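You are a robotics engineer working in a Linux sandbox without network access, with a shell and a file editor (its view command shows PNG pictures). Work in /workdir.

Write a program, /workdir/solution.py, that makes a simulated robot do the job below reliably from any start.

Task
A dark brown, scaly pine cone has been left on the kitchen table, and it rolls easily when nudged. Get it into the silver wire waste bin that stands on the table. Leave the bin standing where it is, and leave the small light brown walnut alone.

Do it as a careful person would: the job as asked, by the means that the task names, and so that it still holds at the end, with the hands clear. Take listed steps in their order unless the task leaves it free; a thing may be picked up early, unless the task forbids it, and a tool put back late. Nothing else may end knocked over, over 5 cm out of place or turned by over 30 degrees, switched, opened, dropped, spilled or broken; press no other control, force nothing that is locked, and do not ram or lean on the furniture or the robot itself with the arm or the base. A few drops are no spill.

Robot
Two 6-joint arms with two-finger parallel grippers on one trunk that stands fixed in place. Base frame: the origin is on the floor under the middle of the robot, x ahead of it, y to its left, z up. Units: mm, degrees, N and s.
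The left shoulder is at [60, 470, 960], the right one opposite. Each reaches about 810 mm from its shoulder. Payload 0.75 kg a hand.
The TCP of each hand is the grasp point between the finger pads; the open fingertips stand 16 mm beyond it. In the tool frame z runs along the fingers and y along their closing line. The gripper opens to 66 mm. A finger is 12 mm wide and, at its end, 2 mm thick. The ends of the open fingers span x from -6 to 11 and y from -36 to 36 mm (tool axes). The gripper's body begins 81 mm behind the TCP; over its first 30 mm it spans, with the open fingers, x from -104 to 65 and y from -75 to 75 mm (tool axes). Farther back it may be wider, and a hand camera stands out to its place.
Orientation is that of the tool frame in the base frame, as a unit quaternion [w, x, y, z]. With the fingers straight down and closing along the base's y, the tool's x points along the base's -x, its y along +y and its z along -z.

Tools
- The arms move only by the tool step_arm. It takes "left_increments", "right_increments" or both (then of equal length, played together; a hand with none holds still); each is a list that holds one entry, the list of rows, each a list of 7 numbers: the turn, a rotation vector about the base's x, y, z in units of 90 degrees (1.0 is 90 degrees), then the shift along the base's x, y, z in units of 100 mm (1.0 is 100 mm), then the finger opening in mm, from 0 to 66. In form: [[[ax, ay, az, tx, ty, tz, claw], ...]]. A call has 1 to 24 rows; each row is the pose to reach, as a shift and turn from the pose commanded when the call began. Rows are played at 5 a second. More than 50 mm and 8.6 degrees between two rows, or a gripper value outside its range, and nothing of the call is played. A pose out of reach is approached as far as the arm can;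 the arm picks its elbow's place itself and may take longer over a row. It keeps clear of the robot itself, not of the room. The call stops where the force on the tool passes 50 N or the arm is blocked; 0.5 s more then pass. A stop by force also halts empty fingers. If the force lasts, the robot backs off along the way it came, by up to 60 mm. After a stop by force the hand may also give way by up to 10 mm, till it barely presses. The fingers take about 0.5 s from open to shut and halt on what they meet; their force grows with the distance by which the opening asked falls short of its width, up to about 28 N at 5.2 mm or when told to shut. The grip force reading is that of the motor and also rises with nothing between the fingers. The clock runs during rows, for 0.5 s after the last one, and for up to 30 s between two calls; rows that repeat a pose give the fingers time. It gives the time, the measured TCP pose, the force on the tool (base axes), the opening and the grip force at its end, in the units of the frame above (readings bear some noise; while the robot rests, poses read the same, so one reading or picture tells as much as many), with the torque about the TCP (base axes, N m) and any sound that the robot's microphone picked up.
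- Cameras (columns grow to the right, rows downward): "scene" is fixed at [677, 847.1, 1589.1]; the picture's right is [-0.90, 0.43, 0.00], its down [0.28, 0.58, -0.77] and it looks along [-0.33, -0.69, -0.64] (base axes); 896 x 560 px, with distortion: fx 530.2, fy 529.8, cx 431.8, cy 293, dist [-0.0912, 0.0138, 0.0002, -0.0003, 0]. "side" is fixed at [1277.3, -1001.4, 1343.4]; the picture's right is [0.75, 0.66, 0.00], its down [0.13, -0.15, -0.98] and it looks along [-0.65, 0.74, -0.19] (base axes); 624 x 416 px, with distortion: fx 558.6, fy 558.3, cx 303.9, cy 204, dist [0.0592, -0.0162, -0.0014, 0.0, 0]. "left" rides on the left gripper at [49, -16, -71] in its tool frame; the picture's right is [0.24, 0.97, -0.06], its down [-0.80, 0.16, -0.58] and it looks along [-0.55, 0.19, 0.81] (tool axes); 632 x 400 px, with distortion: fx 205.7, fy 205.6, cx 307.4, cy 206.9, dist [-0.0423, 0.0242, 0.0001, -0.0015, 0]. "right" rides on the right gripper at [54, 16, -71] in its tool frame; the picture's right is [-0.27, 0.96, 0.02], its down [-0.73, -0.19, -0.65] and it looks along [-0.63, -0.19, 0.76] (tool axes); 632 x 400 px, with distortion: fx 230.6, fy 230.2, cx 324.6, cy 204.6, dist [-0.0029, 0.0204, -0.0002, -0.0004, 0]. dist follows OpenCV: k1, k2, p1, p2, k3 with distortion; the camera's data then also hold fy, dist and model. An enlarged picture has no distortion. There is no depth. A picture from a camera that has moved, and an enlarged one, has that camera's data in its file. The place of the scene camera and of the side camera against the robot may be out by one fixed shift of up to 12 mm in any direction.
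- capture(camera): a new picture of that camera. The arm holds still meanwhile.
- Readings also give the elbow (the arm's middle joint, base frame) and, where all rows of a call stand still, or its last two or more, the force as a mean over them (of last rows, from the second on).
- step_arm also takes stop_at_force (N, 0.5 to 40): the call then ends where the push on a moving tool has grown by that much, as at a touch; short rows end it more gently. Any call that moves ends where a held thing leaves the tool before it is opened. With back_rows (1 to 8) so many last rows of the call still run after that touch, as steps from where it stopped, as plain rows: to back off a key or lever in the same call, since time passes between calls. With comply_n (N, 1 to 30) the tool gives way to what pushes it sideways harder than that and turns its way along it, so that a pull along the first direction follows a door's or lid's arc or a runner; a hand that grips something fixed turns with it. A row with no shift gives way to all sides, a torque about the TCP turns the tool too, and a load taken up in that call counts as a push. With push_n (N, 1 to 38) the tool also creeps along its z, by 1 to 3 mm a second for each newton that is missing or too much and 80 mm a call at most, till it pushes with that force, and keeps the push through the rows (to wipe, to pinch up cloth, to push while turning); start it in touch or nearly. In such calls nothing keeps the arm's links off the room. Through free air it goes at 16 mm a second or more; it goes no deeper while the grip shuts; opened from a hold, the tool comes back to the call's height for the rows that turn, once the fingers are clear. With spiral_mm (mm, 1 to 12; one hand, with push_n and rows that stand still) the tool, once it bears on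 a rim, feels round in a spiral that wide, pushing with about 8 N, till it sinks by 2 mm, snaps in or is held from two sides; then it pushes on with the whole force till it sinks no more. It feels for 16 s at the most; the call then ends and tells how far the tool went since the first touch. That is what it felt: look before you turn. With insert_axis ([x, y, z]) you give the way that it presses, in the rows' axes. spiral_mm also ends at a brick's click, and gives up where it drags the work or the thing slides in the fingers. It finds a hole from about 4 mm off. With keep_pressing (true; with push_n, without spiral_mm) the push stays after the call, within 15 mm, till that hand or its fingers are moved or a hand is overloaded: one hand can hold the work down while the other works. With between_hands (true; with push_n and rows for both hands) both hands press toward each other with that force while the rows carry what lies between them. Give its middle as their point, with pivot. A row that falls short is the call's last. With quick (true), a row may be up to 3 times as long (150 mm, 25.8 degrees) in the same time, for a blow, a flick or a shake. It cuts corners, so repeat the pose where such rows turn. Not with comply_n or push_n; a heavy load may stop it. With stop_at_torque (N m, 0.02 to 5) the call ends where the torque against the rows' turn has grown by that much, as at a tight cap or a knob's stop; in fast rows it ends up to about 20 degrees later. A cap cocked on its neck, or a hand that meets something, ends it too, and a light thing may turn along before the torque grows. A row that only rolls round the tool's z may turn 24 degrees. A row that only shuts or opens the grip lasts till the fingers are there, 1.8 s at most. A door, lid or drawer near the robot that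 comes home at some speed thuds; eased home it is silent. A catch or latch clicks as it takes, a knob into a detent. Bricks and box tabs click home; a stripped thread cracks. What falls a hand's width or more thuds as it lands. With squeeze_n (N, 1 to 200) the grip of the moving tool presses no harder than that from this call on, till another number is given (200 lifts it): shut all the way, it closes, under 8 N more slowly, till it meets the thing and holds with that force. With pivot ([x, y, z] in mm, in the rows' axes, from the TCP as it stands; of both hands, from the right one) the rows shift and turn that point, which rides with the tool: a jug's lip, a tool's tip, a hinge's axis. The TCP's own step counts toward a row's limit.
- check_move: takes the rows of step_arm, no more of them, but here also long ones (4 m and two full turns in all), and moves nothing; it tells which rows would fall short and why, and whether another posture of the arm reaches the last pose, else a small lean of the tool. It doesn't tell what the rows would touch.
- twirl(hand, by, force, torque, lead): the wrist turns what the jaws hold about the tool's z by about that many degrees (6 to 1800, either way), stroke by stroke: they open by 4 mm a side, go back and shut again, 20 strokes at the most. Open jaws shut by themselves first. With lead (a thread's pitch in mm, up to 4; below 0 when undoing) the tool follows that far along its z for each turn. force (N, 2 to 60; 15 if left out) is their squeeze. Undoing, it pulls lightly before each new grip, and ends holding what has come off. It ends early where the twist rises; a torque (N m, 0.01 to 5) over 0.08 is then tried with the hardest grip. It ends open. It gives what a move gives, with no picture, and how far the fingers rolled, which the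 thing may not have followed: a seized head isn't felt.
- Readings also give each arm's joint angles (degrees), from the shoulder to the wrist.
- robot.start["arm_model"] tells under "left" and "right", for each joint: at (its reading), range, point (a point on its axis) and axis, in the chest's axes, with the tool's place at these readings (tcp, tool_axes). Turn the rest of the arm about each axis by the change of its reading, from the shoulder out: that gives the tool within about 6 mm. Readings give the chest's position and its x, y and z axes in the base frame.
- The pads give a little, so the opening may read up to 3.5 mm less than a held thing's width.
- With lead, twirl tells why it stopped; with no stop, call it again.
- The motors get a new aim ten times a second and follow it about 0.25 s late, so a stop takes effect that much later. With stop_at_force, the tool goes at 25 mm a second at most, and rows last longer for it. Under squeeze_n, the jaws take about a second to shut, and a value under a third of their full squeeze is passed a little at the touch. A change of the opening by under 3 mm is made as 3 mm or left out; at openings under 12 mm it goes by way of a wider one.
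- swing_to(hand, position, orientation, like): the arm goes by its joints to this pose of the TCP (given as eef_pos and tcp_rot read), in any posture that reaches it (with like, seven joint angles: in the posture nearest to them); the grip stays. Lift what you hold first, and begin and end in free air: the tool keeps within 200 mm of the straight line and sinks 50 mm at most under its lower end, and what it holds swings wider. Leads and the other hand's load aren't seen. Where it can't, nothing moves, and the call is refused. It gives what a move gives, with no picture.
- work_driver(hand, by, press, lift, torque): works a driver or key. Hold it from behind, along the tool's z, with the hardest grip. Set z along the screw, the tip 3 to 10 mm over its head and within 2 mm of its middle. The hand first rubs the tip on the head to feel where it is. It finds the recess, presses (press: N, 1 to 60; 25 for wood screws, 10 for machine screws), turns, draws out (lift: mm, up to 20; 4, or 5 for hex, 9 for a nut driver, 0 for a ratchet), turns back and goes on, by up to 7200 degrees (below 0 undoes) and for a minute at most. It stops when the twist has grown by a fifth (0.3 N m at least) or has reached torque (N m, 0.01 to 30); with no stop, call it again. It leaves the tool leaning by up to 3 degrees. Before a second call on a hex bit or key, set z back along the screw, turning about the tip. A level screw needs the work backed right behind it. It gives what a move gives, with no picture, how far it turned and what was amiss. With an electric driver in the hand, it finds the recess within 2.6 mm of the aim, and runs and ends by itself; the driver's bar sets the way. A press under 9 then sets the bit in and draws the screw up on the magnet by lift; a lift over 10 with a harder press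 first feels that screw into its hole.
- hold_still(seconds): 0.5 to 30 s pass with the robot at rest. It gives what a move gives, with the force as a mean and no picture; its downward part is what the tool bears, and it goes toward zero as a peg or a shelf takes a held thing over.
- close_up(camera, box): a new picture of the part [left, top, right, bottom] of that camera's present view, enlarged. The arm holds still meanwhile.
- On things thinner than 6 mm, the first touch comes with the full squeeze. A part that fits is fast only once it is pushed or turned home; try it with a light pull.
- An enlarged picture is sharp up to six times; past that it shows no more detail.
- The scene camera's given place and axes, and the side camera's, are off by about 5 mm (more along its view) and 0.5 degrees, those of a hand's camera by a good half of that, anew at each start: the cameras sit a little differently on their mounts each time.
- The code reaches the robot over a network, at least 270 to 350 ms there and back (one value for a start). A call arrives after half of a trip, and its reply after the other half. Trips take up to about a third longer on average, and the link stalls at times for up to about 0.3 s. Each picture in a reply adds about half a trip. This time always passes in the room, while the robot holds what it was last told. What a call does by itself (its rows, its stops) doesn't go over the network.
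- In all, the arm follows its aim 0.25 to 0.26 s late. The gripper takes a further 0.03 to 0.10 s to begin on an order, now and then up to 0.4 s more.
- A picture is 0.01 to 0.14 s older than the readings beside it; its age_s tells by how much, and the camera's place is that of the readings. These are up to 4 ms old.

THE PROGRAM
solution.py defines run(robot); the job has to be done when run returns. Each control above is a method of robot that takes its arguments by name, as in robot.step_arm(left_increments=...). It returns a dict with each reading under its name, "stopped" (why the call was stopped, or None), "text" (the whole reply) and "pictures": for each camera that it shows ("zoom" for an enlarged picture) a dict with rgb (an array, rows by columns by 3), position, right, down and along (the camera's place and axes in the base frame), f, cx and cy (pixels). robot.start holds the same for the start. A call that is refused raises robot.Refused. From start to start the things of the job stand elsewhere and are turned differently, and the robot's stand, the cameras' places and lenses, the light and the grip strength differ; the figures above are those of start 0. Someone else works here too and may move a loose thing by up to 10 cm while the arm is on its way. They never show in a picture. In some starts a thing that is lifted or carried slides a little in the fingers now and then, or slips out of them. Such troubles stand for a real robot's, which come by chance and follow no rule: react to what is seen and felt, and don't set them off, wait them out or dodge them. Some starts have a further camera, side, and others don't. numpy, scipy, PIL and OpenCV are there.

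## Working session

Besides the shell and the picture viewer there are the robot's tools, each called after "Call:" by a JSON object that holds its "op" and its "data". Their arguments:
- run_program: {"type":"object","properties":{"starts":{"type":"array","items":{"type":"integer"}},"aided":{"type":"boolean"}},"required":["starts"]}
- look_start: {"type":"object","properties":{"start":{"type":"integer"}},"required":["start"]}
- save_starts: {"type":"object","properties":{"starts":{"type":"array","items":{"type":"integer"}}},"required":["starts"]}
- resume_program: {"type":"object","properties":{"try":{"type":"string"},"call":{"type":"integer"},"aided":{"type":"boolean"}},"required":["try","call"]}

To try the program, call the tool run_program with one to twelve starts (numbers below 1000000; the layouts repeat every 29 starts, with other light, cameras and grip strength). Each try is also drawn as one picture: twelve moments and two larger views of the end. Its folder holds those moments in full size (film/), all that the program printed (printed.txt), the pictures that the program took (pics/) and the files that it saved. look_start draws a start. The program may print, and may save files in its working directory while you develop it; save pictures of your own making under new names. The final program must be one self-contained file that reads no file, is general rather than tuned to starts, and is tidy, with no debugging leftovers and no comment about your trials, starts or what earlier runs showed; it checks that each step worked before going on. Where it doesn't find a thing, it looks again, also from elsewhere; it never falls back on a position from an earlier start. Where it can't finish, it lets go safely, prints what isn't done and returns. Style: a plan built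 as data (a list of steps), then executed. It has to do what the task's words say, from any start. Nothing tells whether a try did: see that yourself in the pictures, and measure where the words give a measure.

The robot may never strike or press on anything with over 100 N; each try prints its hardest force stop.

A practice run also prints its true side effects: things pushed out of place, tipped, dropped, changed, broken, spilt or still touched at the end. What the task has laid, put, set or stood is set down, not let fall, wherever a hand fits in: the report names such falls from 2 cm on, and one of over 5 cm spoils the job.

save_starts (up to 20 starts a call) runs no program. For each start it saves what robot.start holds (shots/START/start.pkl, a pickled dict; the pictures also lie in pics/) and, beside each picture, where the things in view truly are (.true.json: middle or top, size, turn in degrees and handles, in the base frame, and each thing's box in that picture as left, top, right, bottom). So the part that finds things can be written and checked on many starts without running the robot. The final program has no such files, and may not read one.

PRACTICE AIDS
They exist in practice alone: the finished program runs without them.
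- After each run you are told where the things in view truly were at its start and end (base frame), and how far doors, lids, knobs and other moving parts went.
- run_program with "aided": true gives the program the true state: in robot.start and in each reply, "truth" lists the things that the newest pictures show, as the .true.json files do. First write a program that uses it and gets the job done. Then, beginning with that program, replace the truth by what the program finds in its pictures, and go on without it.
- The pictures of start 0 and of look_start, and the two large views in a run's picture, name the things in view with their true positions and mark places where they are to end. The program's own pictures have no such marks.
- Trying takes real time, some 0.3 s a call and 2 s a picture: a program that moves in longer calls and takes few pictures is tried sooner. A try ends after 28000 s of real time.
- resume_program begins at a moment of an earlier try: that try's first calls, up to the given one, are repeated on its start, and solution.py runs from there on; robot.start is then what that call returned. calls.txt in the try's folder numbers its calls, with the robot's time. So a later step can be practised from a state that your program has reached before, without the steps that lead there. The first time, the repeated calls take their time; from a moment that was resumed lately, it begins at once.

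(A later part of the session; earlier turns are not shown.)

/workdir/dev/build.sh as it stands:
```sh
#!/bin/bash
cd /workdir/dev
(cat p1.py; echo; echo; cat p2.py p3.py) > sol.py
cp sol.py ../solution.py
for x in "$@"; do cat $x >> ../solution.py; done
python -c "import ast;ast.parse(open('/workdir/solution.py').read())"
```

```bash
cd /workdir/dev; cat p2.py
```

```text
# ---------------------------------------------------------------------------------------- arms

SHOULDERS = {"left": np.array([60.0, 470.0, 960.0]), "right": np.array([60.0, -470.0, 960.0])}
UPPER_ARM, FOREARM, HAND_LENGTH = 305.9, 300.0, 199.7
OPEN, SHUT = 66.0, 0.0
GRIP_FORCE, FULL_FORCE = 18, 200
# The hand as balls (x, y, z, radius) in the tool frame; the last one is the room for the cone.
HAND_BALLS = np.array([(x, side * y, z, radius) for side in (-1, 1) for x, y, z, radius in
                       [(4, 35, 10, 7), (3, 42, -8, 13), (0, 50, -32, 18), (0, 56, -60, 22), (0, 55, -96, 27)]]
                      + [(0, 0, -100, 32), (-82, 0, -107, 37), (50, 0, -86, 30), (0, 0, -145, 38), (0, 0, -195, 38),
                         (4, 0, -3, 36)], float)
LINK_RADIUS = 34.0


class Setback(Exception):
    """A step did not work out; the job goes on from a fresh look."""


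class Pose(NamedTuple):
    position: np.ndarray
    rotation: Rotation

    @property
    def forward(self):
        return self.rotation.apply(UP)

    @property
    def wrist(self):
        return self.position - HAND_LENGTH * self.forward

    def to_base(self, points):
        return self.position + self.rotation.apply(points)

    def to_tool(self, points):
        return self.rotation.inv().apply(points - self.position)

    def within(self, other, distance, angle):
        return (np.linalg.norm(other.position - self.position) < distance
                and np.degrees((other.rotation * self.rotation.inv()).magnitude()) < angle)

    def shifted(self, by):
        return Pose(self.position + by, self.rotation)

    def placing(self, tool_point, point):
        """The pose with the same rotation that has `tool_point` at `point`."""
        return Pose(point - self.rotation.apply(tool_point), self.rotation)

    def swung(self, rotation):
        """The pose with the same wrist and another rotation."""
        return Pose(self.wrist + rotation.apply(HAND_LENGTH * UP), rotation)


class Posture(NamedTuple):
    """How a hand is held: its fingers lean by `tilt` from straight down, `yaw` away from outward."""
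    tilt: float
    yaw: float = 0.0
    roll: float = 0.0


class Arm:
    """One arm: its geometry, its latest readings, and moves to absolute poses."""

    def __init__(self, robot, side):
        self.robot, self.side, self.shoulder = robot, side, SHOULDERS[side]
        self.readings = robot.start
        self.commanded = self.pose
        self.opening = OPEN
        self.camera_shift = None
        self.way_out = []               # poses that lead out of a tight place, in order

    @property
    def pose(self):
        w, x, y, z = self.readings[f"{self.side}_tcp_rot"]
        return Pose(np.array(self.readings[f"{self.side}_eef_pos"], float), Rotation.from_quat([x, y, z, w]))

    @property
    def width(self):
        return self.readings[f"{self.side}_grip_width"]

    @property
    def holding(self):
        return self.opening == SHUT and self.width > 25

    def distance(self, point):
        return np.linalg.norm((point - self.shoulder)[..., :2], axis=-1)

    def heading(self, point):
        """The turn about the vertical that points the arm at `point`."""
        x, y = (point - self.shoulder)[:2]
        return Rotation.from_rotvec(np.arctan2(y, x) * UP)

    def aimed(self, point, posture, distance=0.0):
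        """The pose that has `point` on the middle line of the pads, `distance` ahead of the TCP."""
        angles = [posture.yaw, 180 - posture.tilt, posture.roll]
        rotation = self.heading(point) * Rotation.from_euler("ZYZ", angles, degrees=True)
        return Pose(point - rotation.apply(ahead(distance)), rotation)

    def lookout(self, toward):
        """A pose high over the table with the hand's camera looking down and out."""
        return self.aimed(self.shoulder + self.heading(toward).apply([270, 0, 230]), Posture(0))

    @property
    def home(self):
        return self.lookout(self.shoulder + [1, 0, 0])

    def stretch(self, pose):
        return np.linalg.norm(pose.wrist - self.shoulder)

    def elbow(self, pose):
        line, length = unit(pose.wrist - self.shoulder), np.clip(self.stretch(pose), 50, UPPER_ARM + FOREARM - 1)
        along = (length ** 2 + UPPER_ARM ** 2 - FOREARM ** 2) / (2 * length)
        return self.shoulder + line * along + unit(UP - line * line[2]) * np.sqrt(UPPER_ARM ** 2 - along ** 2)

    def wrist_bend(self, pose):
        """How far the hand is bent down, or half as far aside, from the forearm. A nearly straight wrist can lock."""
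        forearm, sideways = unit(pose.wrist - self.elbow(pose)), self.heading(pose.wrist).apply([0, 1, 0])
        along, aside, down = np.array([forearm, sideways, np.cross(sideways, forearm)]) @ pose.forward
        return np.degrees(np.arctan2(down + 0.5 * abs(aside), along))

    def reaches(self, pose):
        return 170 < self.stretch(pose) < 596 and 5 < self.wrist_bend(pose) < 118

    def balls(self, pose):
        """Centres and radii of balls that cover the arm at `pose`."""
        elbow = self.elbow(pose)
        links = np.vstack([np.linspace(self.shoulder, elbow, 7)[2:], np.linspace(elbow, pose.wrist, 9)[1:-1]])
        return np.vstack([links, pose.to_base(HAND_BALLS[:, :3])]), np.r_[[LINK_RADIUS] * len(links), HAND_BALLS[:, 3]]

    def between(self, start, end, shares):
        """Poses on the way between two poses, with the wrist sweeping round the shoulder."""
        headings = [self.heading(pose.wrist) for pose in (start, end)]
        wrists = [h.inv().apply(pose.wrist - self.shoulder) for h, pose in zip(headings, (start, end))]
        turns = [h.inv() * pose.rotation for h, pose in zip(headings, (start, end))]
        heading, turn = [a * Rotation.from_rotvec(np.outer(shares, (a.inv() * b).as_rotvec())) for a, b in (headings, turns)]
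        wrist = self.shoulder + heading.apply(wrists[0] + np.outer(shares, wrists[1] - wrists[0]))
        return [Pose(w + rotation.apply(HAND_LENGTH * UP), rotation) for w, rotation in zip(wrist, heading * turn)]

    def path(self, start, end, step):
        """Poses from `start` (left out) to `end`, about `step` mm and at most 7 degrees apart."""
        marks = self.between(start, end, np.linspace(0, 1, 9))
        worst = max(max(np.linalg.norm(b.position - a.position) / step,
                        np.degrees((b.rotation * a.rotation.inv()).magnitude()) / 7) for a, b in zip(marks, marks[1:]))
        return self.between(start, end, np.linspace(0, 1, int(8 * worst) + 2)[1:]) if worst > 1e-4 else []

    def play(self, poses, **options):
        """Run poses as the rows of one call; tells what kept the hand from the last one, or None."""
        rows = [np.r_[(pose.rotation * self.commanded.rotation.inv()).as_rotvec(degrees=True) / 90,
                      (pose.position - self.commanded.position) / 100, self.opening].tolist() for pose in poses]
        self.readings = self.robot.step_arm(**{f"{self.side}_increments": [rows]}, **options)
        stopped = self.readings["stopped"]
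        self.commanded = self.pose if stopped or "out of reach" in self.readings["text"] else poses[-1]
        arrived = self.commanded.within(poses[-1], 15, 4) and self.pose.within(poses[-1], 70, 12)
        return stopped or (None if arrived else "it fell short of its goal")

    def move(self, *goals, step=35.0):
        was_holding = self.holding
        poses = [pose for a, b in zip((self.commanded, *goals), goals) for pose in self.path(a, b, step)]
        for first in range(0, len(poses), 24):
            trouble = self.play(poses[first:first + 24])
            if was_holding and not self.holding:
                raise Setback("the cone slipped out of the fingers")
            if trouble:
                raise Setback(f"the {self.side} arm stopped: {trouble}")

    def creep(self, tool_point, goal, tolerance):
        """Bring a point of the tool to a nearby goal in spite of joint friction; gives the miss in tool axes.

        Where it can, it swings the hand about the wrist, which sticks far less than the shoulder.
        """
        sideways = self.heading(self.commanded.wrist).apply([0, 1, 0])
        for _ in range(12):
            miss = self.pose.to_tool(goal) - tool_point
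            if (np.abs(miss) < tolerance).all():
                break
            shift = self.pose.rotation.apply(np.where(np.abs(miss) < 0.7 * np.array(tolerance), 0, miss))
            lever = np.cross(sideways, self.pose.to_base(tool_point) - self.pose.wrist)
            angle = np.clip(shift @ lever / (lever @ lever), -0.11, 0.11)
            swung = self.commanded.swung(Rotation.from_rotvec(angle * sideways) * self.commanded.rotation)
            self.move(swung.shifted(shift - angle * lever), step=6)
            lag = self.commanded.position - self.pose.position
            if np.linalg.norm(lag - np.clip(lag[2], 0, 15) * UP) > 25:
                break
        return self.pose.to_tool(goal) - tool_point

    def make_up_for_sag(self, goal):
        """Change the command by as much as the hand, by its readings, is away from `goal`."""
        self.move(Pose(self.commanded.position + goal.position - self.pose.position,
                       goal.rotation * self.pose.rotation.inv() * self.commanded.rotation), step=6)

    def sink_until_borne(self, lowest):
        """Go down in small steps until the hand follows no more."""
        heights = [np.inf] * 3 + [self.pose.position[2]]
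        while heights[-4] - heights[-1] > 2.5 and heights[-1] > lowest:
            self.move(self.commanded.shifted(-2.5 * UP))
            heights.append(self.pose.position[2])

    def shut(self, force=GRIP_FORCE):
        self.opening = SHUT
        self.play([self.commanded] * 2, squeeze_n=force)

    def open(self):
        """Open the fingers. A very small change is left out, so a wide hold may need a full squeeze first."""
        for again in False, True:
            if again:
                self.shut(FULL_FORCE)
            self.opening = OPEN
            self.play([self.commanded] * 2)
            if self.width > OPEN - 0.7 or self.readings[f"{self.side}_finger_force"] < 3:
                return
        self.shut()
        raise Setback(f"the {self.side} fingers do not open")

    def rock(self):
        """Roll the hand gently to and fro for a few seconds."""
        position, rotation = self.commanded
        self.play([Pose(position, rotation * Rotation.from_rotvec(roll * UP, degrees=True)) for roll in (7, 0, -7, 0) * 3])

    def back_out(self):
        way_out, self.way_out = self.way_out, []
        self.move(*way_out, step=12)

    def look(self):
        """A picture from the open hand's camera, with the camera's place corrected against the fingers."""
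        self.readings = self.robot.hold_still(seconds=0.5)
        view = View(self.robot.capture(camera=self.side)["pictures"][self.side])
        if self.camera_shift is None:
            self.camera_shift = camera_error(view, *self.pose)
        if self.camera_shift is not None:
            view.position += self.pose.rotation.apply(self.camera_shift)
        view.hidden = finger_mask(view, *self.pose)
        return view


def ahead(distance):
    """A point on the middle line of the pads, in the tool frame."""
    return np.array([4.0, 0.0, distance])
```

```bash
cd /workdir/dev; sed -n 1,420p p3.py
```

```text
# ------------------------------------------------------------------------- choosing safe poses

PLATFORM = np.array([(-210.0, -595.0, 775.0), (185.0, 595.0, 833.0)])       # the plate that bears the arms
WALNUT_RADIUS = 22.0
AMPLE_GAP, SAFE_GAP, LEAST_GAP = 45.0, 25.0, 12.0                           # between the arm and the bin
SAG = 25.0                              # a rising hand comes to rest about this far below its command
FINGERTIP_LEAD = 16.0                   # how far the fingertips stand beyond the TCP
HOVER = 150.0                           # the cone's distance from the TCP at the first close look
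# The further looks: (that distance, how exactly to get there, how far off the cone may then prove to be).
APPROACH = [(90, (4, 2, 7), 35), (55, (3, 1, 5), 10), (42, (3, 0.6, 5), 6)]
# The cone is wider than the gap between the fingertips, so they pass beside its widest ring
# and then swing in under it: (how far back, how far aside) from the grasp.
DETOUR = [(35, 20), (17, 22), (0, 18), (0, 0)]


def awkwardness(posture):
    tilt, yaw, roll = np.abs(posture)
    return tilt + 3 * max(tilt - 35, 0) + 0.6 * yaw + 0.2 * roll + (40 if yaw or roll else 0)


POSTURES = sorted((Posture(*angles) for angles in product(range(-20, 51, 5), range(-90, 91, 30), range(-135, 136, 15))
                   if angles[0] >= 10 or angles[1] == 0), key=awkwardness)


def detour(cone, rotation):
    """Where the cone's centre is in the tool frame, stage by stage, until the fingertips stand just over the table."""
    side = 1 if rotation.apply([1, 0, 0])[2] < -0.22 else -1
    return [ahead(FINGERTIP_LEAD + 12 - cone.ring_height + back) + [side * aside, 0, 0] for back, aside in DETOUR]


class Grasp(NamedTuple):
    cost: float
    posture: Posture


@dataclass
class Scene:
    """What is known about the table and the things on it."""
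    table: float = USUAL_TABLE_HEIGHT
    bin: Bin = None
    cone: Cone = None
    walnut: np.ndarray = None
    shunned: list = field(default_factory=list)     # poses from which an approach to the cone came to nothing

    def gap(self, arm, pose, with_cone=True):
        """The arm's distance from the bin; next to nothing if the pose is strained or too near anything else."""
        centres, radii = (part[:None if with_cone else -1] for part in arm.balls(pose))
        room = [centres[:, 2] - self.table - 2, np.linalg.norm(centres - np.clip(centres, *PLATFORM), axis=1) - 6]
        if self.walnut is not None:
            room.append(np.linalg.norm(centres - self.walnut, axis=1) - WALNUT_RADIUS - 6)
        gap = (self.bin.wall_distance(centres) - radii).min()
        return gap if arm.reaches(pose) and (np.array(room) > radii).all() else min(gap, gap / 10, LEAST_GAP / 2)

    def gap_along(self, arm, start, end):
        return min(self.gap(arm, pose) for pose in arm.path(start, end, 25) or [end])

    def way_up(self, arm, pose):
        """A pose over `pose` from which the arm can swing freely above the bin, and the gap on the way there."""
        wanted = np.clip(self.gap(arm, pose), SAFE_GAP, AMPLE_GAP) - 2
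        heading = arm.heading(pose.wrist)
        best = arm.lookout(pose.wrist), -np.inf
        for back, lean in sorted(product(range(0, 271, 30), range(0, 46, 15)), key=sum):
            high = Pose(pose.position - heading.apply([back, 0, 0]),
                        Rotation.from_rotvec(heading.apply([0, -lean, 0]), degrees=True) * pose.rotation)
            lowest = (high.to_base(HAND_BALLS[:, :3])[:, 2] - HAND_BALLS[:, 3]).min()
            high = high.shifted(max(self.bin.top + AMPLE_GAP + SAG - lowest, 0) * UP)
            if high.forward[2] < -0.15 and arm.reaches(high) and self.gap(arm, high) > best[1]:
                best = max(best, (high, self.gap_along(arm, pose, high)), key=lambda way: way[1])
                if best[1] > wanted:
                    break
        return best

    def approach_cost(self, arm, posture, limit=np.inf):
        """How unattractive it is to come at the cone in this posture; infinite if unsafe or over `limit`."""
        hover = arm.aimed(self.cone.centre, posture, HOVER)
        poses = [hover.placing(point, self.cone.centre)
                 for point in [ahead(HOVER), ahead(HOVER / 2), *detour(self.cone, hover.rotation)]]
        if not arm.reaches(poses[-1]) or arm.wrist_bend(poses[-1]) < 19:
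            return np.inf
        strain = awkwardness(posture) + 5 * max(arm.stretch(poses[-1]) - 580, 0)
        strain += 50 * sum(hover.within(pose, 50, 25) for pose in self.shunned)

        def cost(gap):
            return strain + 2.5 * max(AMPLE_GAP - gap, 0) if gap >= LEAST_GAP else np.inf

        gap = min(self.gap(arm, pose, with_cone=False) for pose in poses)
        return cost(min(gap, self.way_up(arm, hover)[1])) if cost(gap) < limit else np.inf

    def slant(self, arm, posture):
        """By how many degrees the fingers would close off the square to the cone's axis."""
        closing = arm.aimed(self.cone.centre, posture).rotation.apply([0, 1, 0])
        return np.degrees(np.arcsin(min(abs(closing @ (UP if self.cone.upright else self.cone.axis)), 1)))

    def best_grasp(self, arm, limit=np.inf):
        """The best way for this arm to take the cone, or None."""
        best = None
        for posture in POSTURES:
            if awkwardness(posture) >= limit:
                break
            if self.slant(arm, posture) < 8 and (cost := self.approach_cost(arm, posture, limit)) < limit:
                best, limit = Grasp(cost, posture), cost
        return best

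    def suits(self, arm, posture, margin):
        """Whether the cone can be taken in this posture, and in no other that is better by `margin`."""
        cost = self.approach_cost(arm, posture)
        return (cost < np.inf and self.slant(arm, posture) < (8 if self.cone.upright else 30)
                and self.best_grasp(arm, limit=cost - margin) is None)

    def release_pose(self, arm, least_gap):
        """The lowest pose that has the cone well inside the bin's mouth, with the hand leaning so it can slide out."""
        outward = arm.heading(self.bin.foot).apply([1, 0, 0])
        offsets = sorted(np.linspace(-1, 1, 11) * (self.bin.radius - 66), key=abs)
        for height in np.arange(self.table + 40, self.bin.top + 110, 10):
            for tilt, offset in product(range(45, 76, 10), offsets):
                pose = arm.aimed(np.r_[self.bin.foot[:2], height] + offset * outward, Posture(tilt))
                if arm.reaches(pose) and self.gap(arm, pose) >= least_gap:
                    if self.way_up(arm, pose)[1] >= least_gap - 2:
                        return pose
        return None

    def resting_place(self, view, giver, posture, taker):
        """A free place well inside the cloth where `giver` can set the cone down for `taker`; else its old place."""
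        spots = places(self.table + self.cone.ring_height, 30)
        surround = np.c_[circle(16) * 110, np.full(16, -self.cone.ring_height)]
        free = sample(view.cloth, view.project(spots[:, None] + surround)).min(1) > 0
        free &= spots[:, 0] > PLATFORM[1, 0] + 130
        free &= np.linalg.norm(spots - self.bin.foot, axis=1) > self.bin.radius + 90
        if self.walnut is not None:
            free &= np.linalg.norm(spots - self.walnut, axis=1) > 120
        effort = np.maximum(taker.distance(spots), 540) + 0.3 * giver.distance(spots)
        for spot in spots[free][np.argsort(effort[free])]:
            turn = giver.heading(spot) * giver.heading(self.cone.centre).inv()
            then = replace(self, cone=replace(self.cone, centre=spot, axis=turn.apply(self.cone.axis)))
            if then.approach_cost(giver, posture) < awkwardness(posture) + 20 and then.best_grasp(taker, limit=80):
                return spot
        return self.cone.centre


# ----------------------------------------------------------------------------------- the steps

class Job:
    """The robot, what it knows so far, and the steps that plans are made of."""

    def __init__(self, robot):
        self.robot = robot
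        self.arms = [Arm(robot, side) for side in SHOULDERS]
        self.scene = Scene()
        self.camera_shift = None        # puts the scene camera in agreement with the arms
        self.overview = None            # its latest picture
        self.posture = None             # in which the cone is taken
        self.hover = None               # where the approach that is under way began
        self.outlines = []              # the first and the latest outline of the cone on the way down
        self.fit = None                 # the cone that fits them
        self.taken_at = None            # the hand's pose as it gripped the cone
        self.wedged = False             # the cone stayed between the open fingers

    def other(self, arm):
        return next(other for other in self.arms if other is not arm)

    @property
    def least_gap(self):
        return AMPLE_GAP if self.camera_shift is None else SAFE_GAP

    def fixed_view(self, camera="scene"):
        view = View(self.robot.capture(camera=camera)["pictures"][camera])
        if camera == "scene":
            view.position += 0 if self.camera_shift is None else self.camera_shift
            self.overview = view
        return view

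    def views(self):
        """Pictures of the table: from the fixed cameras, then from the empty hands as they turn about."""
        yield self.overview
        if "side" in self.robot.start["pictures"]:
            yield self.fixed_view("side")
        middle = np.array([450.0, 0.0, 0.0]) if self.scene.bin is None else self.scene.bin.foot
        free = sorted((arm for arm in self.arms if not arm.holding), key=lambda arm: arm.distance(middle))
        for arm in free:
            for toward in [middle] + [arm.shoulder * [1, across, 1] + [330, 0, 0] for across in (0, 0.7, 1.4)]:
                arm.move(arm.lookout(toward))
                yield arm.look()
                yield self.fixed_view()
            arm.move(arm.home)

    def travel(self, arm, goal):
        """Go to `goal` by way of the free air over the bin, unless it is close by."""
        near = np.linalg.norm(goal.position - arm.commanded.position) < 130
        if near and self.scene.gap_along(arm, arm.commanded, goal) >= SAFE_GAP:
            arm.move(goal, step=25)
        else:
            arm.move(self.scene.way_up(arm, arm.commanded)[0], self.scene.way_up(arm, goal)[0], goal)

    def track_bin(self):
        """Look at the bin again; tells whether it has been moved."""
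        before = self.scene.bin
        seen, support = spot_bin(self.fixed_view(), self.scene.table, before.foot, 120)
        if support >= BIN_SUPPORT and abs(seen.radius - before.radius) < 5:
            self.scene.bin = seen
        return np.linalg.norm(self.scene.bin.foot - before.foot) > 10

    def clear_hand(self, arm):
        """Take the hand up into free air; an empty one opens and goes home."""
        arm.back_out()
        if self.scene.bin is not None:
            arm.move(self.scene.way_up(arm, arm.commanded)[0], step=25)
        if not arm.holding:
            if arm.opening != OPEN:
                arm.open()
            arm.move(arm.home)

    def find_bin(self):
        self.fixed_view()
        for view in self.views():
            seen, support = spot_bin(view, self.scene.table)
            if support >= BIN_SUPPORT:
                self.scene.bin = seen
                return
        raise Setback("the bin is not to be seen")

    def find_cone(self):
        """Take a clear sighting anywhere, else a faint one where the cone should be, else a fair one anywhere."""
        scene = self.scene
        if any(arm.holding for arm in self.arms):
            return
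        searches = [dict(least=0.85), dict(least=0.6)]
        if scene.cone is not None:
            searches.insert(1, dict(least=0.45, near=scene.cone.centre, within=100))
        for view, search in ((view, search) for view in self.views() for search in searches):
            place = spot_cone(view, scene.table, **search)
            if place is not None:
                if scene.cone is None or np.linalg.norm(place - scene.cone.centre) > 20:
                    scene.cone = Cone(place)
                self.note_walnut(view)
                return
        scene.cone = None
        raise Setback("the cone is not to be seen on the table")

    def note_walnut(self, view):
        place = spot_walnut(view, self.scene.table, self.scene.cone.centre)
        self.scene.walnut = self.scene.walnut if place is None else place

    def hover_over_cone(self, arm):
        """Hold the open hand a little way from the cone, following it if it is not where it was."""
        scene = self.scene
        for patience in range(25, 151, 25):
            grasp = scene.best_grasp(arm)
            if grasp is None:
                raise Setback(f"the {arm.side} hand cannot get at the cone")
            self.posture, self.hover = grasp.posture, arm.aimed(scene.cone.centre, grasp.posture, HOVER)
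            if np.linalg.norm(self.hover.position - arm.commanded.position) > 130:
                self.travel(arm, scene.way_up(arm, self.hover)[0])
                if self.track_bin():
                    continue
            self.travel(arm, self.hover)
            self.track_bin()
            if self.examine_cone(arm) and scene.suits(arm, self.posture, patience):
                return
        raise Setback("the hand gets no steady sight of the cone")

    def shun_failed_approach(self):
        if self.hover is not None:
            self.scene.shunned.append(self.hover)
        self.hover = None

    def examine_cone(self, arm):
        """See from the hand where the cone is and how it lies; tells whether it is well in front of the hand."""
        scene, view = self.scene, arm.look()
        place = spot_cone(view, scene.table, scene.cone.centre, 160, least=0.45)
        if place is None:
            raise Setback("the cone is no longer where it was")
        offset = np.linalg.norm(place - scene.cone.centre)
        scene.cone = Cone(place)
        self.note_walnut(view)
        self.outlines = [trace_cone(view, place, scene.walnut)]
        if offset > 35 or len(self.outlines[0].normals) < 24:
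            return False
        fit = recognise_cone(self.outlines[0], place)
        scene.cone = replace(fit.cone, centre=place)
        self.fit = fit._replace(cone=scene.cone)
        return True

    def close_in(self, arm):
        """Go toward the cone in stages, measuring its place and size more exactly at each."""
        for distance, tolerance, most_surprise in APPROACH:
            before, (cone, skew, _) = arm.pose.position, self.fit
            arm.creep(ahead(distance), self.fit.goal(arm.pose, ahead(distance)), tolerance)
            moved = arm.pose.position - before
            expected = replace(cone, centre=cone.centre + moved - skew.apply(moved), axis=self.scene.cone.axis)
            self.outlines[1:] = [trace_cone(arm.look(), expected.centre, self.scene.walnut)]
            if len(self.outlines[1].normals) < 16:
                raise Setback("the hand has lost sight of the cone")
            self.fit = fit_cone(self.outlines, expected)
            if not self.fit.plausible or np.linalg.norm(self.fit.cone.centre - expected.centre) > most_surprise:
                raise Setback("the cone does not look as it did from farther away")

    def straddle_cone(self, arm):
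        """Bring the open fingers to both sides of the cone's widest ring without touching it."""
        start = arm.pose
        for point in detour(self.fit.cone, arm.aimed(self.fit.cone.centre, self.posture).rotation):
            arm.way_out.insert(0, arm.commanded)
            if np.linalg.norm(arm.creep(point, self.fit.goal(start, point), (3, 0.5, 3.5))) > 8:
                raise Setback("the fingers did not get round the cone")

    def grip_cone(self, arm):
        arm.shut()
        if arm.width < 2 * self.fit.cone.radius - 14:
            arm.open()
            raise Setback("the fingers did not close on the cone's widest part")
        self.taken_at, self.hover = arm.pose, None
        self.calibrate(self.fit.cone)

    def calibrate(self, cone):
        """Take the table's height and the scene camera's error from the cone as the hand measured it."""
        scene = self.scene
        scene.cone, scene.table = cone, cone.centre[2] - cone.ring_height
        scene.bin.foot[2] = scene.table
        seen = spot_cone(self.overview, scene.table, cone.centre, 42, least=0.7)
        if seen is not None:
            error = (cone.centre - seen) * [1, 1, 0]
            shift = error + (0 if self.camera_shift is None else self.camera_shift)
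            if np.linalg.norm(shift) < 40:
                self.camera_shift = shift
                scene.bin.foot += error

    def lift_cone(self, arm):
        lifted = arm.commanded.shifted(55 * UP)
        arm.way_out = []
        arm.move(lifted, step=10)
        arm.move(self.scene.way_up(arm, lifted)[0], step=25)

    def set_cone_down(self, arm, taker):
        """Set the cone down the way it was picked up: within reach of `taker`, or else back where it was."""
        scene = self.scene
        spot = scene.resting_place(self.overview, arm, self.posture, taker)
        turn = arm.heading(spot) * arm.heading(scene.cone.centre).inv()
        pose = Pose(spot, turn * self.taken_at.rotation).placing(self.taken_at.to_tool(scene.cone.centre), spot)
        self.travel(arm, pose.shifted(60 * UP))
        for height in 35, 16:
            arm.make_up_for_sag(pose.shifted(height * UP))
        arm.sink_until_borne(pose.position[2] - 12)
        arm.open()
        scene.cone, self.taken_at = replace(scene.cone, centre=spot, axis=turn.apply(scene.cone.axis)), pose
        *stages, held = detour(scene.cone, arm.aimed(spot, self.posture).rotation)
        centre = arm.pose.to_base(held)
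        for point in stages[::-1]:
            arm.creep(point, centre, (3, 1, 4))
        arm.move(arm.commanded.shifted(-90 * pose.forward), step=12)

    def carry_to_bin(self, arm):
        """Hold the cone over the bin, following the bin if it is not where it was."""
        for _ in range(4):
            self.travel(arm, self.scene.way_up(arm, self.release_pose(arm))[0])
            if not self.track_bin():
                return
        raise Setback("the bin does not stay in one place")

    def release_pose(self, arm):
        pose = self.scene.release_pose(arm, self.least_gap)
        if pose is None:
            raise Setback(f"the {arm.side} hand cannot reach into the bin")
        return pose

    def lower_into_bin(self, arm):
        pose = self.release_pose(arm)
        entry = self.scene.way_up(arm, pose)[0]
        self.travel(arm, entry)
        arm.way_out = [entry]
        arm.move(pose, step=12)
        if np.linalg.norm((arm.pose.position - self.scene.bin.foot)[:2]) > self.scene.bin.radius - 48:
            raise Setback("the cone is not well inside the bin's mouth")

    def let_cone_go(self, arm):
        """Open the fingers, and give a cone that nearly fills them time to slide out."""
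        arm.open()
        for _ in range(3):
            if "thud" not in arm.readings["text"]:
                arm.rock()
        self.feel_empty(arm)
        self.scene.cone = Cone(self.scene.bin.foot + USUAL_CONE_RADIUS * UP)

    def feel_empty(self, arm):
        arm.shut()
        self.wedged = arm.holding
        if self.wedged:
            raise Setback("the cone sticks between the fingers")


# ----------------------------------------------------------------------------------- the plans

ATTEMPTS = 8


class Step(NamedTuple):
    action: Callable
    arguments: tuple = ()


def clearing_plan(job):
    return [Step(job.clear_hand, (arm,)) for arm in job.arms]


def survey_plan(job):
    """Get the hands out of the way and see where things are."""
    return [Step(job.shun_failed_approach), *clearing_plan(job), Step(job.find_bin), Step(job.find_cone)]


def pick_up_plan(job, arm):
    actions = job.hover_over_cone, job.close_in, job.straddle_cone, job.grip_cone, job.lift_cone
    return clearing_plan(job) + [Step(action, (arm,)) for action in actions]


def delivery_plan(job):
    """Take the cone to the bin with one arm, by way of the table if it has to change hands or is wedged."""
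    scene = job.scene
    releases = {arm: scene.release_pose(arm, SAFE_GAP) for arm in job.arms}
    efforts = {arm: 70 if pose is None else 0.6 * max(pose.position[2] + 40 - scene.bin.top, 0)
               for arm, pose in releases.items()}
    if all(pose is None for pose in releases.values()):
        raise Setback("no hand reaches into the bin")
```

```bash
cd /workdir/dev; sed -n '421,$p' p3.py; cat xlog.py xfault.py
```

```text
    arm = next((arm for arm in job.arms if arm.holding), None)
    steps = []
    if arm is None:
        costs = {arm: grasp.cost + efforts[arm] for arm in job.arms if (grasp := scene.best_grasp(arm))}
        if not costs:
            raise Setback("no hand can get at the cone")
        arm = min(costs, key=costs.get)
        steps += pick_up_plan(job, arm)
    if releases[arm] is None or (arm.holding and job.wedged):
        giver, arm = arm, job.other(arm) if releases[arm] is None else arm
        steps += [Step(job.set_cone_down, (giver, arm)), Step(job.feel_empty, (giver,))] + pick_up_plan(job, arm)
    return steps + [Step(action, (arm,)) for action in (job.carry_to_bin, job.lower_into_bin, job.let_cone_go)]


def letting_go_plan(job):
    return [Step(job.set_cone_down, (arm, arm)) for arm in job.arms if arm.holding]


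def execute(job, planner):
    """Make a plan and run its steps until one fails; tells whether all of them worked."""
    try:
        for step in planner(job):
            step.action(*step.arguments)
    except (Setback, job.robot.Refused) as setback:
        print(f"Setback: {setback}.")
        return False
    return True


def run(robot):
    job = Job(robot)
    for attempts_left in range(ATTEMPTS, -1, -1):
        if not execute(job, survey_plan):
            continue
        if job.scene.bin.holds(job.scene.cone.centre):
            print("Done: the pine cone lies in the bin.")
            return
        if attempts_left:
            execute(job, delivery_plan)
    execute(job, letting_go_plan)
    execute(job, clearing_plan)
    print("Not done: the pine cone has not been seen in the bin.")


import time as _t
LOG=open('log.txt','w')
np.set_printoptions(precision=1,suppress=True,linewidth=200)
def log(*a): print(*a,file=LOG,flush=True)
def _wrap(name):
    f=getattr(Job,name)
    def g(self,*a):
        t=_t.process_time()
        try: r=f(self,*a)
        except Exception as e:
            log('!!',name,repr(e));raise
        o=[name,'%.1fs'%(_t.process_time()-t)];s=self.scene
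        if a and isinstance(a[0],Arm):
            A=a[0];o+=[A.side,'t=%.0f'%A.readings['time'],A.pose.position,'miss',A.heading(A.pose.position).inv().apply(A.pose.position-A.commanded.position),'w',A.width,A.readings.get('heard') or '']
        if name in('find_bin','track_bin','calibrate'): o+=[s.bin.foot,'R%.1f'%s.bin.radius,r,self.camera_shift]
        if name in('find_cone','hover_over_cone','calibrate') and s.cone: o+=['cone',s.cone.centre,s.cone.axis,'wal',s.walnut,self.posture]
        log(*o);return r
    setattr(Job,name,g)
for n in 'track_bin clear_hand find_bin find_cone hover_over_cone close_in calibrate straddle_cone grip_cone lift_cone set_cone_down carry_to_bin lower_into_bin let_cone_go'.split(): _wrap(n)
_fit=fit_cone
def fit_cone(o,g):
    r=_fit(o,g)
    if len(o)>1: log('   fit n%d m%.2f R%.1f sl%.2f'%(len(o[-1].normals),r.misfit,r.cone.radius,r.cone.slimness),r.cone.centre,r.cone.axis,r.skew.as_rotvec(degrees=True),'jump %.1f'%np.linalg.norm(r.cone.centre-g.centre))
    else: LOG.write(' m%.2f'%r.misfit)
    return r
_sb=spot_bin
def spot_bin(*a):
    r=_sb(*a);LOG.write(' [bin %.3f] '%r[1]);return r
_bl=spot_blob
def spot_blob(*a):
    r=_bl(*a);LOG.write(' [blob%d %.2f] '%(a[3],r[1]));return r
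_cr=Arm.creep
def _creep(self,*a):
    t=self.readings['time'];m=_cr(self,*a)
    log('   creep %.0fs'%(self.readings['time']-t),a[0],'miss',m,'tilt %.1f'%np.degrees(np.arccos(-self.pose.forward[2])));return m
Arm.creep=_creep
def _wa(n):
    f=getattr(Arm,n)
    def g(self,*a): f(self,*a);log('   '+n,self.width,self.readings.get('heard') or '','T' if 'thud' in self.readings['text'] else '')
    setattr(Arm,n,g)
for n in 'open shut rock'.split(): _wa(n)
_sk=Arm.sink_until_borne
def _sink(self,l):
    mv=self.move;H=[]
    def m(*a,**k): mv(*a,**k);H.append(round(self.pose.position[2]-l-12,1))
    H.append(round(self.pose.position[2]-l-12,1));self.move=m
    try: _sk(self,l)
    finally: del self.move
    log('   sink',*H,'tilt %.1f'%np.degrees(np.arccos(-self.pose.forward[2])))
Arm.sink_until_borne=_sink
_pl=Arm.play
def _play(self,poses,**k):
    c=self.commanded;j=self.readings[self.side+'_joint angles']
    r=_pl(self,poses,**k)
    t=self.readings['text']
    if r or 'reach' in t or 'short' in t or np.linalg.norm(self.pose.position-poses[-1].position)>55:
        log('   CUT',r,repr(t),'\n    from',c.position,c.rotation.as_euler('ZYZ',degrees=True),j,*['\n      %s %s'%(p.position,p.rotation.as_euler('ZYZ',degrees=True)) for p in poses])
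    return r
Arm.play=_play

_run=run
def run(robot):
    rng=np.random.default_rng(int(abs(sum(robot.start['pictures']['scene']['position']))*10))
    S=dict(first=True,drop=int(rng.integers(1,4)))
    fc=Job.find_cone
    def find_cone(self):
        fc(self)
        if S['first']:
            S['first']=False;s=self.scene
            for _ in range(50):
                c=s.cone.centre+np.r_[circle(1,rng.uniform(0,7))[0]*95,0];b=s.bin.foot+np.r_[circle(1,rng.uniform(0,7))[0]*80,0]
                t=replace(s,cone=Cone(c),bin=Bin(b,s.bin.radius))
                if np.linalg.norm(c-b)>200 and any(t.best_grasp(a,60) for a in self.arms): break
            s.cone=Cone(c);s.bin.foot=b;log('FAKE',c,b)
    Job.find_cone=find_cone
    mv=Arm.move
    def move(self,*g,**k):
        if self.holding:
            S['drop']-=1
            if S['drop']==0:
                if len(g)>1:
                    g=(self.between(self.commanded,g[-1],np.array([0.4]))[0],)
                mv(self,*g,**k)
                for o in (66,0): robot.step_arm(**{self.side+'_increments':[[[0]*6+[o]]*2]})
                log('!! DROP',self.pose.position)
                return mv(self,self.commanded.shifted(UP))
        return mv(self,*g,**k)
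    Arm.move=move
    _run(robot)
```

```bash
cd /workdir/dev; ./build.sh xlog.py; wc -l ../solution.py; cat summ.py
```

```text
1190 ../solution.py
import sys,glob,re
for d in sorted(glob.glob(f'/workdir/runs/{sys.argv[1]}*'),key=lambda d:int(d.split('start')[1])):
    s=open(d+'/log.txt').read();n=int(d.split('start')[1])
    w=[m[0][:2]+m[1] for m in re.findall(r'(grip_cone|lift_cone|carry_to_bin|lower_into_bin) .* w ([\d.]+)',s)]
    R=[m for m in re.findall(r'fit (n\d+ m[\d.]+ R[\d.]+).*\nclose_in',s)]
    po=[','.join(m) for m in re.findall(r'calibrate.*tilt=(-?\d+), yaw=(-?\d+), roll=(-?\d+)',s)]
    last=re.findall(r'blob25 ([\d.-]+)',s.strip().split('\n')[-1])
    b=min(map(float,re.findall(r'\[bin ([\d.]+)',s)))
    print(n,'L%d'%(n%29),*po,*R,'j',*re.findall(r'jump ([\d.]+)',s),'|',*w,'final',*last,'minbin',b,'t',max(map(int,re.findall(r' t=(\d+)',s))),*re.findall(r'sink.*',s),*re.findall(r'!!.*',s))
```

Call:
{"op": "run_program", "data": {"starts": [139]}}

```text
start 139: the program ran to its end; ended at 104 s after 55 calls; force stops 0; side effects: none; picture: runs/026_start139/film.png
truly, at the start (base frame, mm): pine cone middle [256.0, -74.0, 780.0], turned 29.0 degrees; wire waste basket middle [440.0, 181.0, 876.0], turned 170.0 degrees
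truly, at the end (base frame, mm): pine cone middle [394.0, 216.0, 774.0], turned -32.0 degrees; wire waste basket middle [441.0, 180.0, 876.0], turned 170.0 degrees
Done: the pine cone lies in the bin.
```

View /workdir/runs/026_start139/film.png

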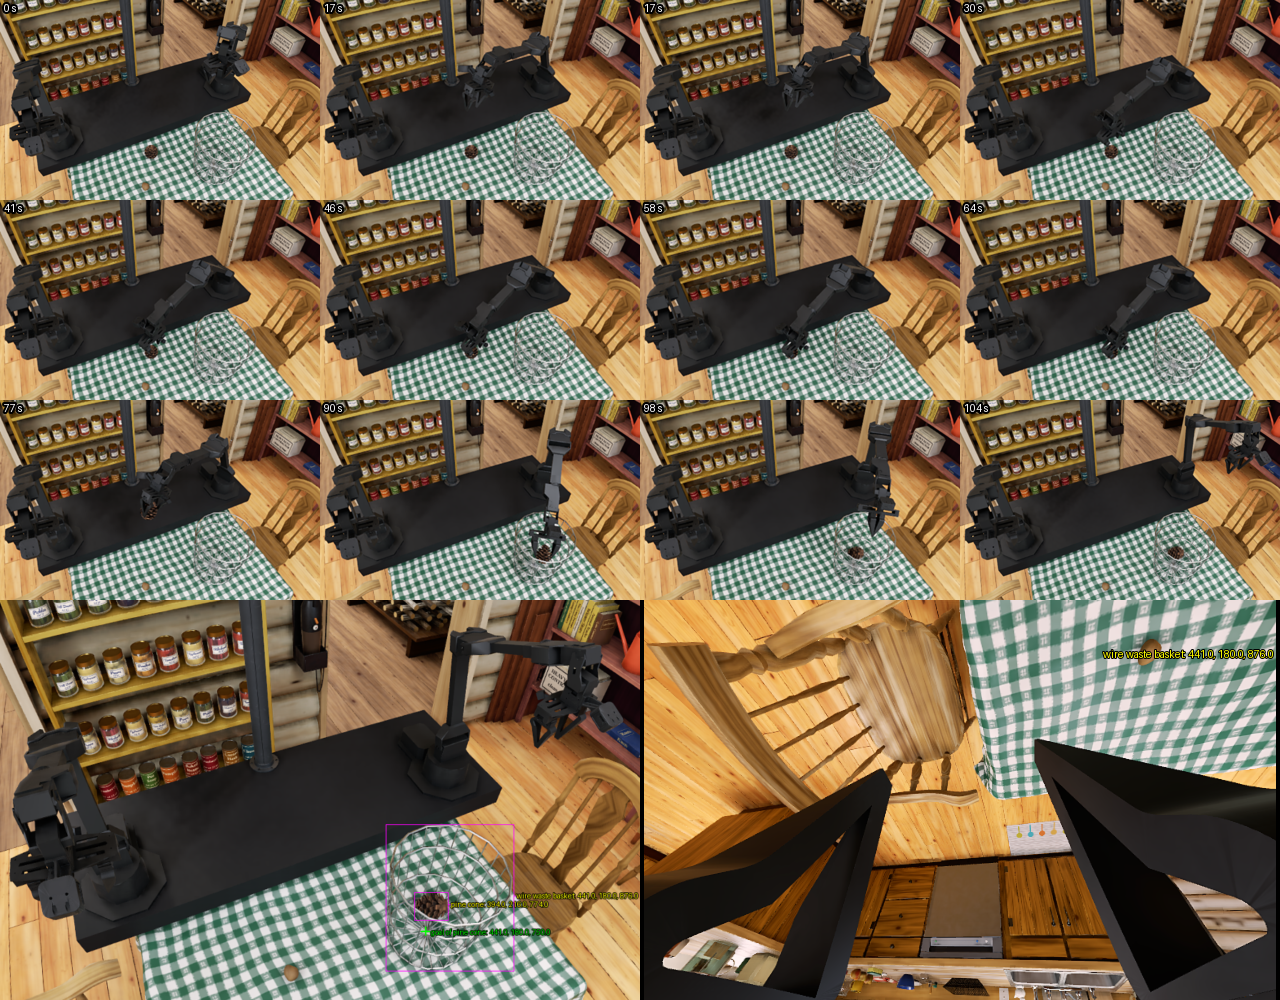

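```bash
cd /workdir/dev; cat ../runs/026_start139/log.txt; ./build.sh xlog.py xfault.py
```

```text
clear_hand 0.0s left t=3 [ 338.6  471.3 1189.5] miss [ 4.6  1.3 -0.5] w 66.0 
clear_hand 0.0s right t=4 [ 331.3 -469.6 1188.8] miss [-2.7  0.4 -1.2] w 66.0 
 [bin 0.186] find_bin 5.7s [443.  187.1 750. ] R123.5 None None
 [blob25 1.00]  [blob13 1.00] find_cone 0.0s cone [257. -65. 782.] [0. 0. 1.] wal [ 404.5 -160.   766. ] None
clear_hand 0.0s left t=3 [ 338.6  471.3 1189.5] miss [ 4.6  1.3 -0.5] w 66.0 
clear_hand 0.0s right t=4 [ 331.3 -469.6 1188.8] miss [-2.7  0.4 -1.2] w 66.0 
 [bin 0.192] track_bin 2.7s [442.8 187.1 750. ] R123.5 False None
 [bin 0.191] track_bin 2.7s [443. 187. 750.] R123.5 False None
 [blob25 1.00]  [blob13 0.87]  m0.48 m0.50 m0.91 m0.47 m0.48 m0.48 m0.48hover_over_cone 5.8s left t=27 [251.3 -62.5 930. ] miss [-4.3 -0.5 -2. ] w 66.0  cone [259.  -64.7 782. ] [0. 0. 1.] wal [ 394.  -172.2  766. ] Posture(tilt=0, yaw=0, roll=90)
   creep 5s [ 4.  0. 90.] miss [-0.2  0.6 -5.2] tilt 0.5
   fit n48 m0.45 R33.0 sl1.02 [261.5 -64.5 783.8] [-0.  0.  1.] [-0.4  0.8 -0. ] jump 3.0
   creep 4s [ 4.  0. 55.] miss [-0.6 -0.4 -0.3] tilt 0.6
   fit n48 m0.41 R33.4 sl1.00 [261.  -65.  781.1] [0. 0. 1.] [-0.3  0.5 -0. ] jump 2.9
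   creep 4s [ 4.  0. 42.] miss [-1.8  0.4 -3.8] tilt 0.7
   fit n44 m0.41 R33.6 sl1.03 [260.4 -65.7 779.4] [ 0. -0.  1.] [0.  0.2 0. ] jump 2.0
close_in 0.2s left t=44 [259.2 -64.9 819.3] miss [-6.2 -2.2 -2.1] w 66.0 
   creep 11s [-16.    0.   29.8] miss [ 0.4 -0.2 -1.7] tilt 1.0
   creep 8s [-18.    0.   11.8] miss [-0.4 -0.2 -0.2] tilt 0.9
   creep 3s [-14.    0.   -5.2] miss [ 1.3  0.4 -0.7] tilt 1.1
   creep 3s [ 4.   0.  -5.2] miss [ 0.3 -0.3 -0.4] tilt 0.9
straddle_cone 0.1s left t=70 [256.7 -67.6 773.8] miss [-7.1  0.  -3.2] w 66.0 
   shut 62.0  
 [blob25 1.00] calibrate 0.0s [449.  185.3 746.2] R123.5 None [ 6.  -1.7  0. ] cone [260.4 -65.7 779.4] [ 0. -0.  1.] wal [ 394.  -172.2  766. ] Posture(tilt=0, yaw=0, roll=90)
grip_cone 0.0s left t=72 [256.8 -68.  772.8] miss [-6.7 -0.  -4.2] w 62.0 
lift_cone 0.0s left t=77 [ 259.3  -75.3 1086.4] miss [  1.   -0.2 -26.6] w 62.0 
 [bin 0.157] track_bin 2.1s [447.6 187.2 746.2] R123.9 False [ 6.  -1.7  0. ]
carry_to_bin 2.2s left t=82 [ 488.9  154.3 1099.9] miss [  1.7  -1.4 -15.5] w 62.0 
lower_into_bin 0.1s left t=90 [484.7 160.2 931.1] miss [-3.2  0.   2.1] w 62.0 
   open 66.0 thud T
   shut 0.0  
let_cone_go 0.0s left t=94 [485.1 160.8 930.5] miss [-3.3  0.8  1.5] w 0.0 
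   open 65.8  
clear_hand 0.0s left t=103 [ 336.9  471.2 1185.5] miss [ 2.9  1.2 -4.5] w 65.8 
clear_hand 0.0s right t=4 [ 331.3 -469.6 1188.8] miss [-2.7  0.4 -1.2] w 66.0 
 [bin 0.198] find_bin 4.1s [448.  186.6 746.2] R123.7 None [ 6.  -1.7  0. ]
 [blob25 1.00]  [blob13 0.98] find_cone 0.0s cone [405.  228.  778.2] [0. 0. 1.] wal [ 408.3 -160.3  762.2] Posture(tilt=0, yaw=0, roll=90)
```

Call:
{"op": "run_program", "data": {"starts": [2001,2014,2002,2006,2007,2011,2015,2017,2018,2019,2021,2022], "aided": true}}

```text
start 2001: the program ran to its end; ended at 170 s after 94 calls; force stops 0; side effects: none; picture: runs/027_start2001/film.png
truly, at the start (base frame, mm): pine cone middle [318.0, -115.0, 784.0], turned -110.0 degrees; wire waste basket middle [543.0, 330.0, 889.0], turned 165.0 degrees
truly, at the end (base frame, mm): pine cone middle [601.0, 303.0, 781.0], turned 87.0 degrees; wire waste basket middle [543.0, 330.0, 889.0], turned 165.0 degrees
Setback: the cone slipped out of the fingers.
Done: the pine cone lies in the bin.

start 2014: the program ran to its end; ended at 152 s after 71 calls; force stops 0; side effects: pine cone is still touched; picture: runs/027_start2014/film.png
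truly, at the start (base frame, mm): pine cone middle [254.0, -41.0, 794.0], turned -117.0 degrees; wire waste basket middle [482.0, 344.0, 883.0], turned 92.0 degrees
truly, at the end (base frame, mm): pine cone middle [210.0, 30.0, 793.0], turned -118.0 degrees; wire waste basket middle [482.0, 344.0, 883.0], turned 92.0 degrees
Setback: the cone is no longer where it was.
Setback: the cone slipped out of the fingers.
Setback: no hand can get at the cone.
Setback: no hand can get at the cone.
Setback: no hand can get at the cone.
Setback: no hand can get at the cone.
Setback: no hand can get at the cone.
Setback: no hand can get at the cone.
Not done: the pine cone has not been seen in the bin.

start 2002: the program ran to its end; ended at 273 s after 170 calls; force stops 0; side effects: none; picture: runs/027_start2002/film.png
truly, at the start (base frame, mm): pine cone middle [581.0, -32.0, 793.0], turned 33.0 degrees; wire waste basket middle [502.0, 234.0, 899.0], turned -8.0 degrees
truly, at the end (base frame, mm): pine cone middle [534.0, 177.0, 791.0], turned -110.0 degrees; wire waste basket middle [502.0, 234.0, 899.0], turned -8.0 degrees
Setback: the right hand cannot reach into the bin.
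Setback: the cone slipped out of the fingers.
Done: the pine cone lies in the bin.

start 2006: the program ran to its end; ended at 162 s after 81 calls; force stops 0; side effects: none; picture: runs/027_start2006/film.png
truly, at the start (base frame, mm): pine cone middle [414.0, -30.0, 787.0], turned 113.0 degrees; wire waste basket middle [497.0, 222.0, 890.0], turned 87.0 degrees
truly, at the end (base frame, mm): pine cone middle [526.0, 214.0, 779.0], turned 29.0 degrees; wire waste basket middle [497.0, 222.0, 890.0], turned 87.0 degrees
Setback: the cone slipped out of the fingers.
Done: the pine cone lies in the bin.

start 2007: the program ran to its end; ended at 103 s after 53 calls; force stops 0; side effects: none; picture: runs/027_start2007/film.png
truly, at the start (base frame, mm): pine cone middle [666.0, 390.0, 786.0], turned 40.0 degrees; wire waste basket middle [451.0, -30.0, 895.0], turned -170.0 degrees
truly, at the end (base frame, mm): pine cone middle [474.0, -73.0, 791.0], turned 7.0 degrees; wire waste basket middle [452.0, -30.0, 895.0], turned -170.0 degrees
Done: the pine cone lies in the bin.

start 2011: the program ran to its end; ended at 150 s after 83 calls; force stops 0; side effects: none; picture: runs/027_start2011/film.png
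truly, at the start (base frame, mm): pine cone middle [334.0, -507.0, 789.0], turned 9.0 degrees; wire waste basket middle [591.0, -186.0, 890.0], turned -49.0 degrees
truly, at the end (base frame, mm): pine cone middle [572.0, -196.0, 785.0], turned 152.0 degrees; wire waste basket middle [591.0, -186.0, 890.0], turned -49.0 degrees
Setback: the cone is no longer where it was.
Setback: the cone slipped out of the fingers.
Done: the pine cone lies in the bin.

start 2015: the program ran to its end; ended at 182 s after 98 calls; force stops 0; side effects: none; picture: runs/027_start2015/film.png
truly, at the start (base frame, mm): pine cone middle [352.0, -187.0, 783.0], turned -40.0 degrees; wire waste basket middle [438.0, 114.0, 874.0], turned -87.0 degrees
truly, at the end (base frame, mm): pine cone middle [422.0, 99.0, 777.0], turned -135.0 degrees; wire waste basket middle [438.0, 114.0, 874.0], turned -87.0 degrees; walnut middle [305.0, -361.0, 762.0], turned -4.0 degrees
Setback: the cone is no longer where it was.
Setback: the cone slipped out of the fingers.
Done: the pine cone lies in the bin.

start 2017: the program ran to its end; ended at 194 s after 106 calls; force stops 0; side effects: none; picture: runs/027_start2017/film.png
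truly, at the start (base frame, mm): pine cone middle [319.0, -75.0, 790.0], turned -105.0 degrees; wire waste basket middle [547.0, 234.0, 885.0], turned 164.0 degrees
truly, at the end (base frame, mm): pine cone middle [552.0, 278.0, 782.0], turned 72.0 degrees; wire waste basket middle [547.0, 234.0, 885.0], turned 164.0 degrees
Setback: the cone slipped out of the fingers.
Done: the pine cone lies in the bin.

start 2018: the program ran to its end; ended at 246 s after 138 calls; force stops 0; side effects: none; picture: runs/027_start2018/film.png
truly, at the start (base frame, mm): pine cone middle [588.0, -155.0, 781.0], turned 4.0 degrees; wire waste basket middle [541.0, 198.0, 889.0], turned -21.0 degrees
truly, at the end (base frame, mm): pine cone middle [573.0, 178.0, 788.0], turned 72.0 degrees; wire waste basket middle [541.0, 198.0, 889.0], turned -21.0 degrees
Setback: the cone slipped out of the fingers.
Done: the pine cone lies in the bin.

start 2019: the program ran to its end; ended at 167 s after 99 calls; force stops 0; side effects: none; picture: runs/027_start2019/film.png
truly, at the start (base frame, mm): pine cone middle [416.0, 11.0, 784.0], turned -157.0 degrees; wire waste basket middle [461.0, 273.0, 872.0], turned -31.0 degrees
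truly, at the end (base frame, mm): pine cone middle [474.0, 315.0, 776.0], turned 156.0 degrees; wire waste basket middle [462.0, 273.0, 872.0], turned -31.0 degrees
Setback: the cone slipped out of the fingers.
Done: the pine cone lies in the bin.

start 2021: the program ran to its end; ended at 162 s after 91 calls; force stops 0; side effects: none; picture: runs/027_start2021/film.png
truly, at the start (base frame, mm): pine cone middle [484.0, -90.0, 789.0], turned -148.0 degrees; wire waste basket middle [554.0, 167.0, 883.0], turned 46.0 degrees
truly, at the end (base frame, mm): pine cone middle [522.0, 128.0, 782.0], turned 120.0 degrees; wire waste basket middle [554.0, 166.0, 883.0], turned 46.0 degrees
Setback: the cone slipped out of the fingers.
Done: the pine cone lies in the bin.

start 2022: the program ran to its end; ended at 180 s after 96 calls; force stops 0; side effects: none; picture: runs/027_start2022/film.png
truly, at the start (base frame, mm): pine cone middle [363.0, -191.0, 778.0], turned 133.0 degrees; wire waste basket middle [464.0, 89.0, 880.0], turned -15.0 degrees
truly, at the end (base frame, mm): pine cone middle [497.0, 131.0, 783.0], turned 162.0 degrees; wire waste basket middle [464.0, 90.0, 880.0], turned -15.0 degrees; walnut middle [337.0, -331.0, 759.0], turned -2.0 degrees
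Setback: the cone slipped out of the fingers.
Done: the pine cone lies in the bin.
```

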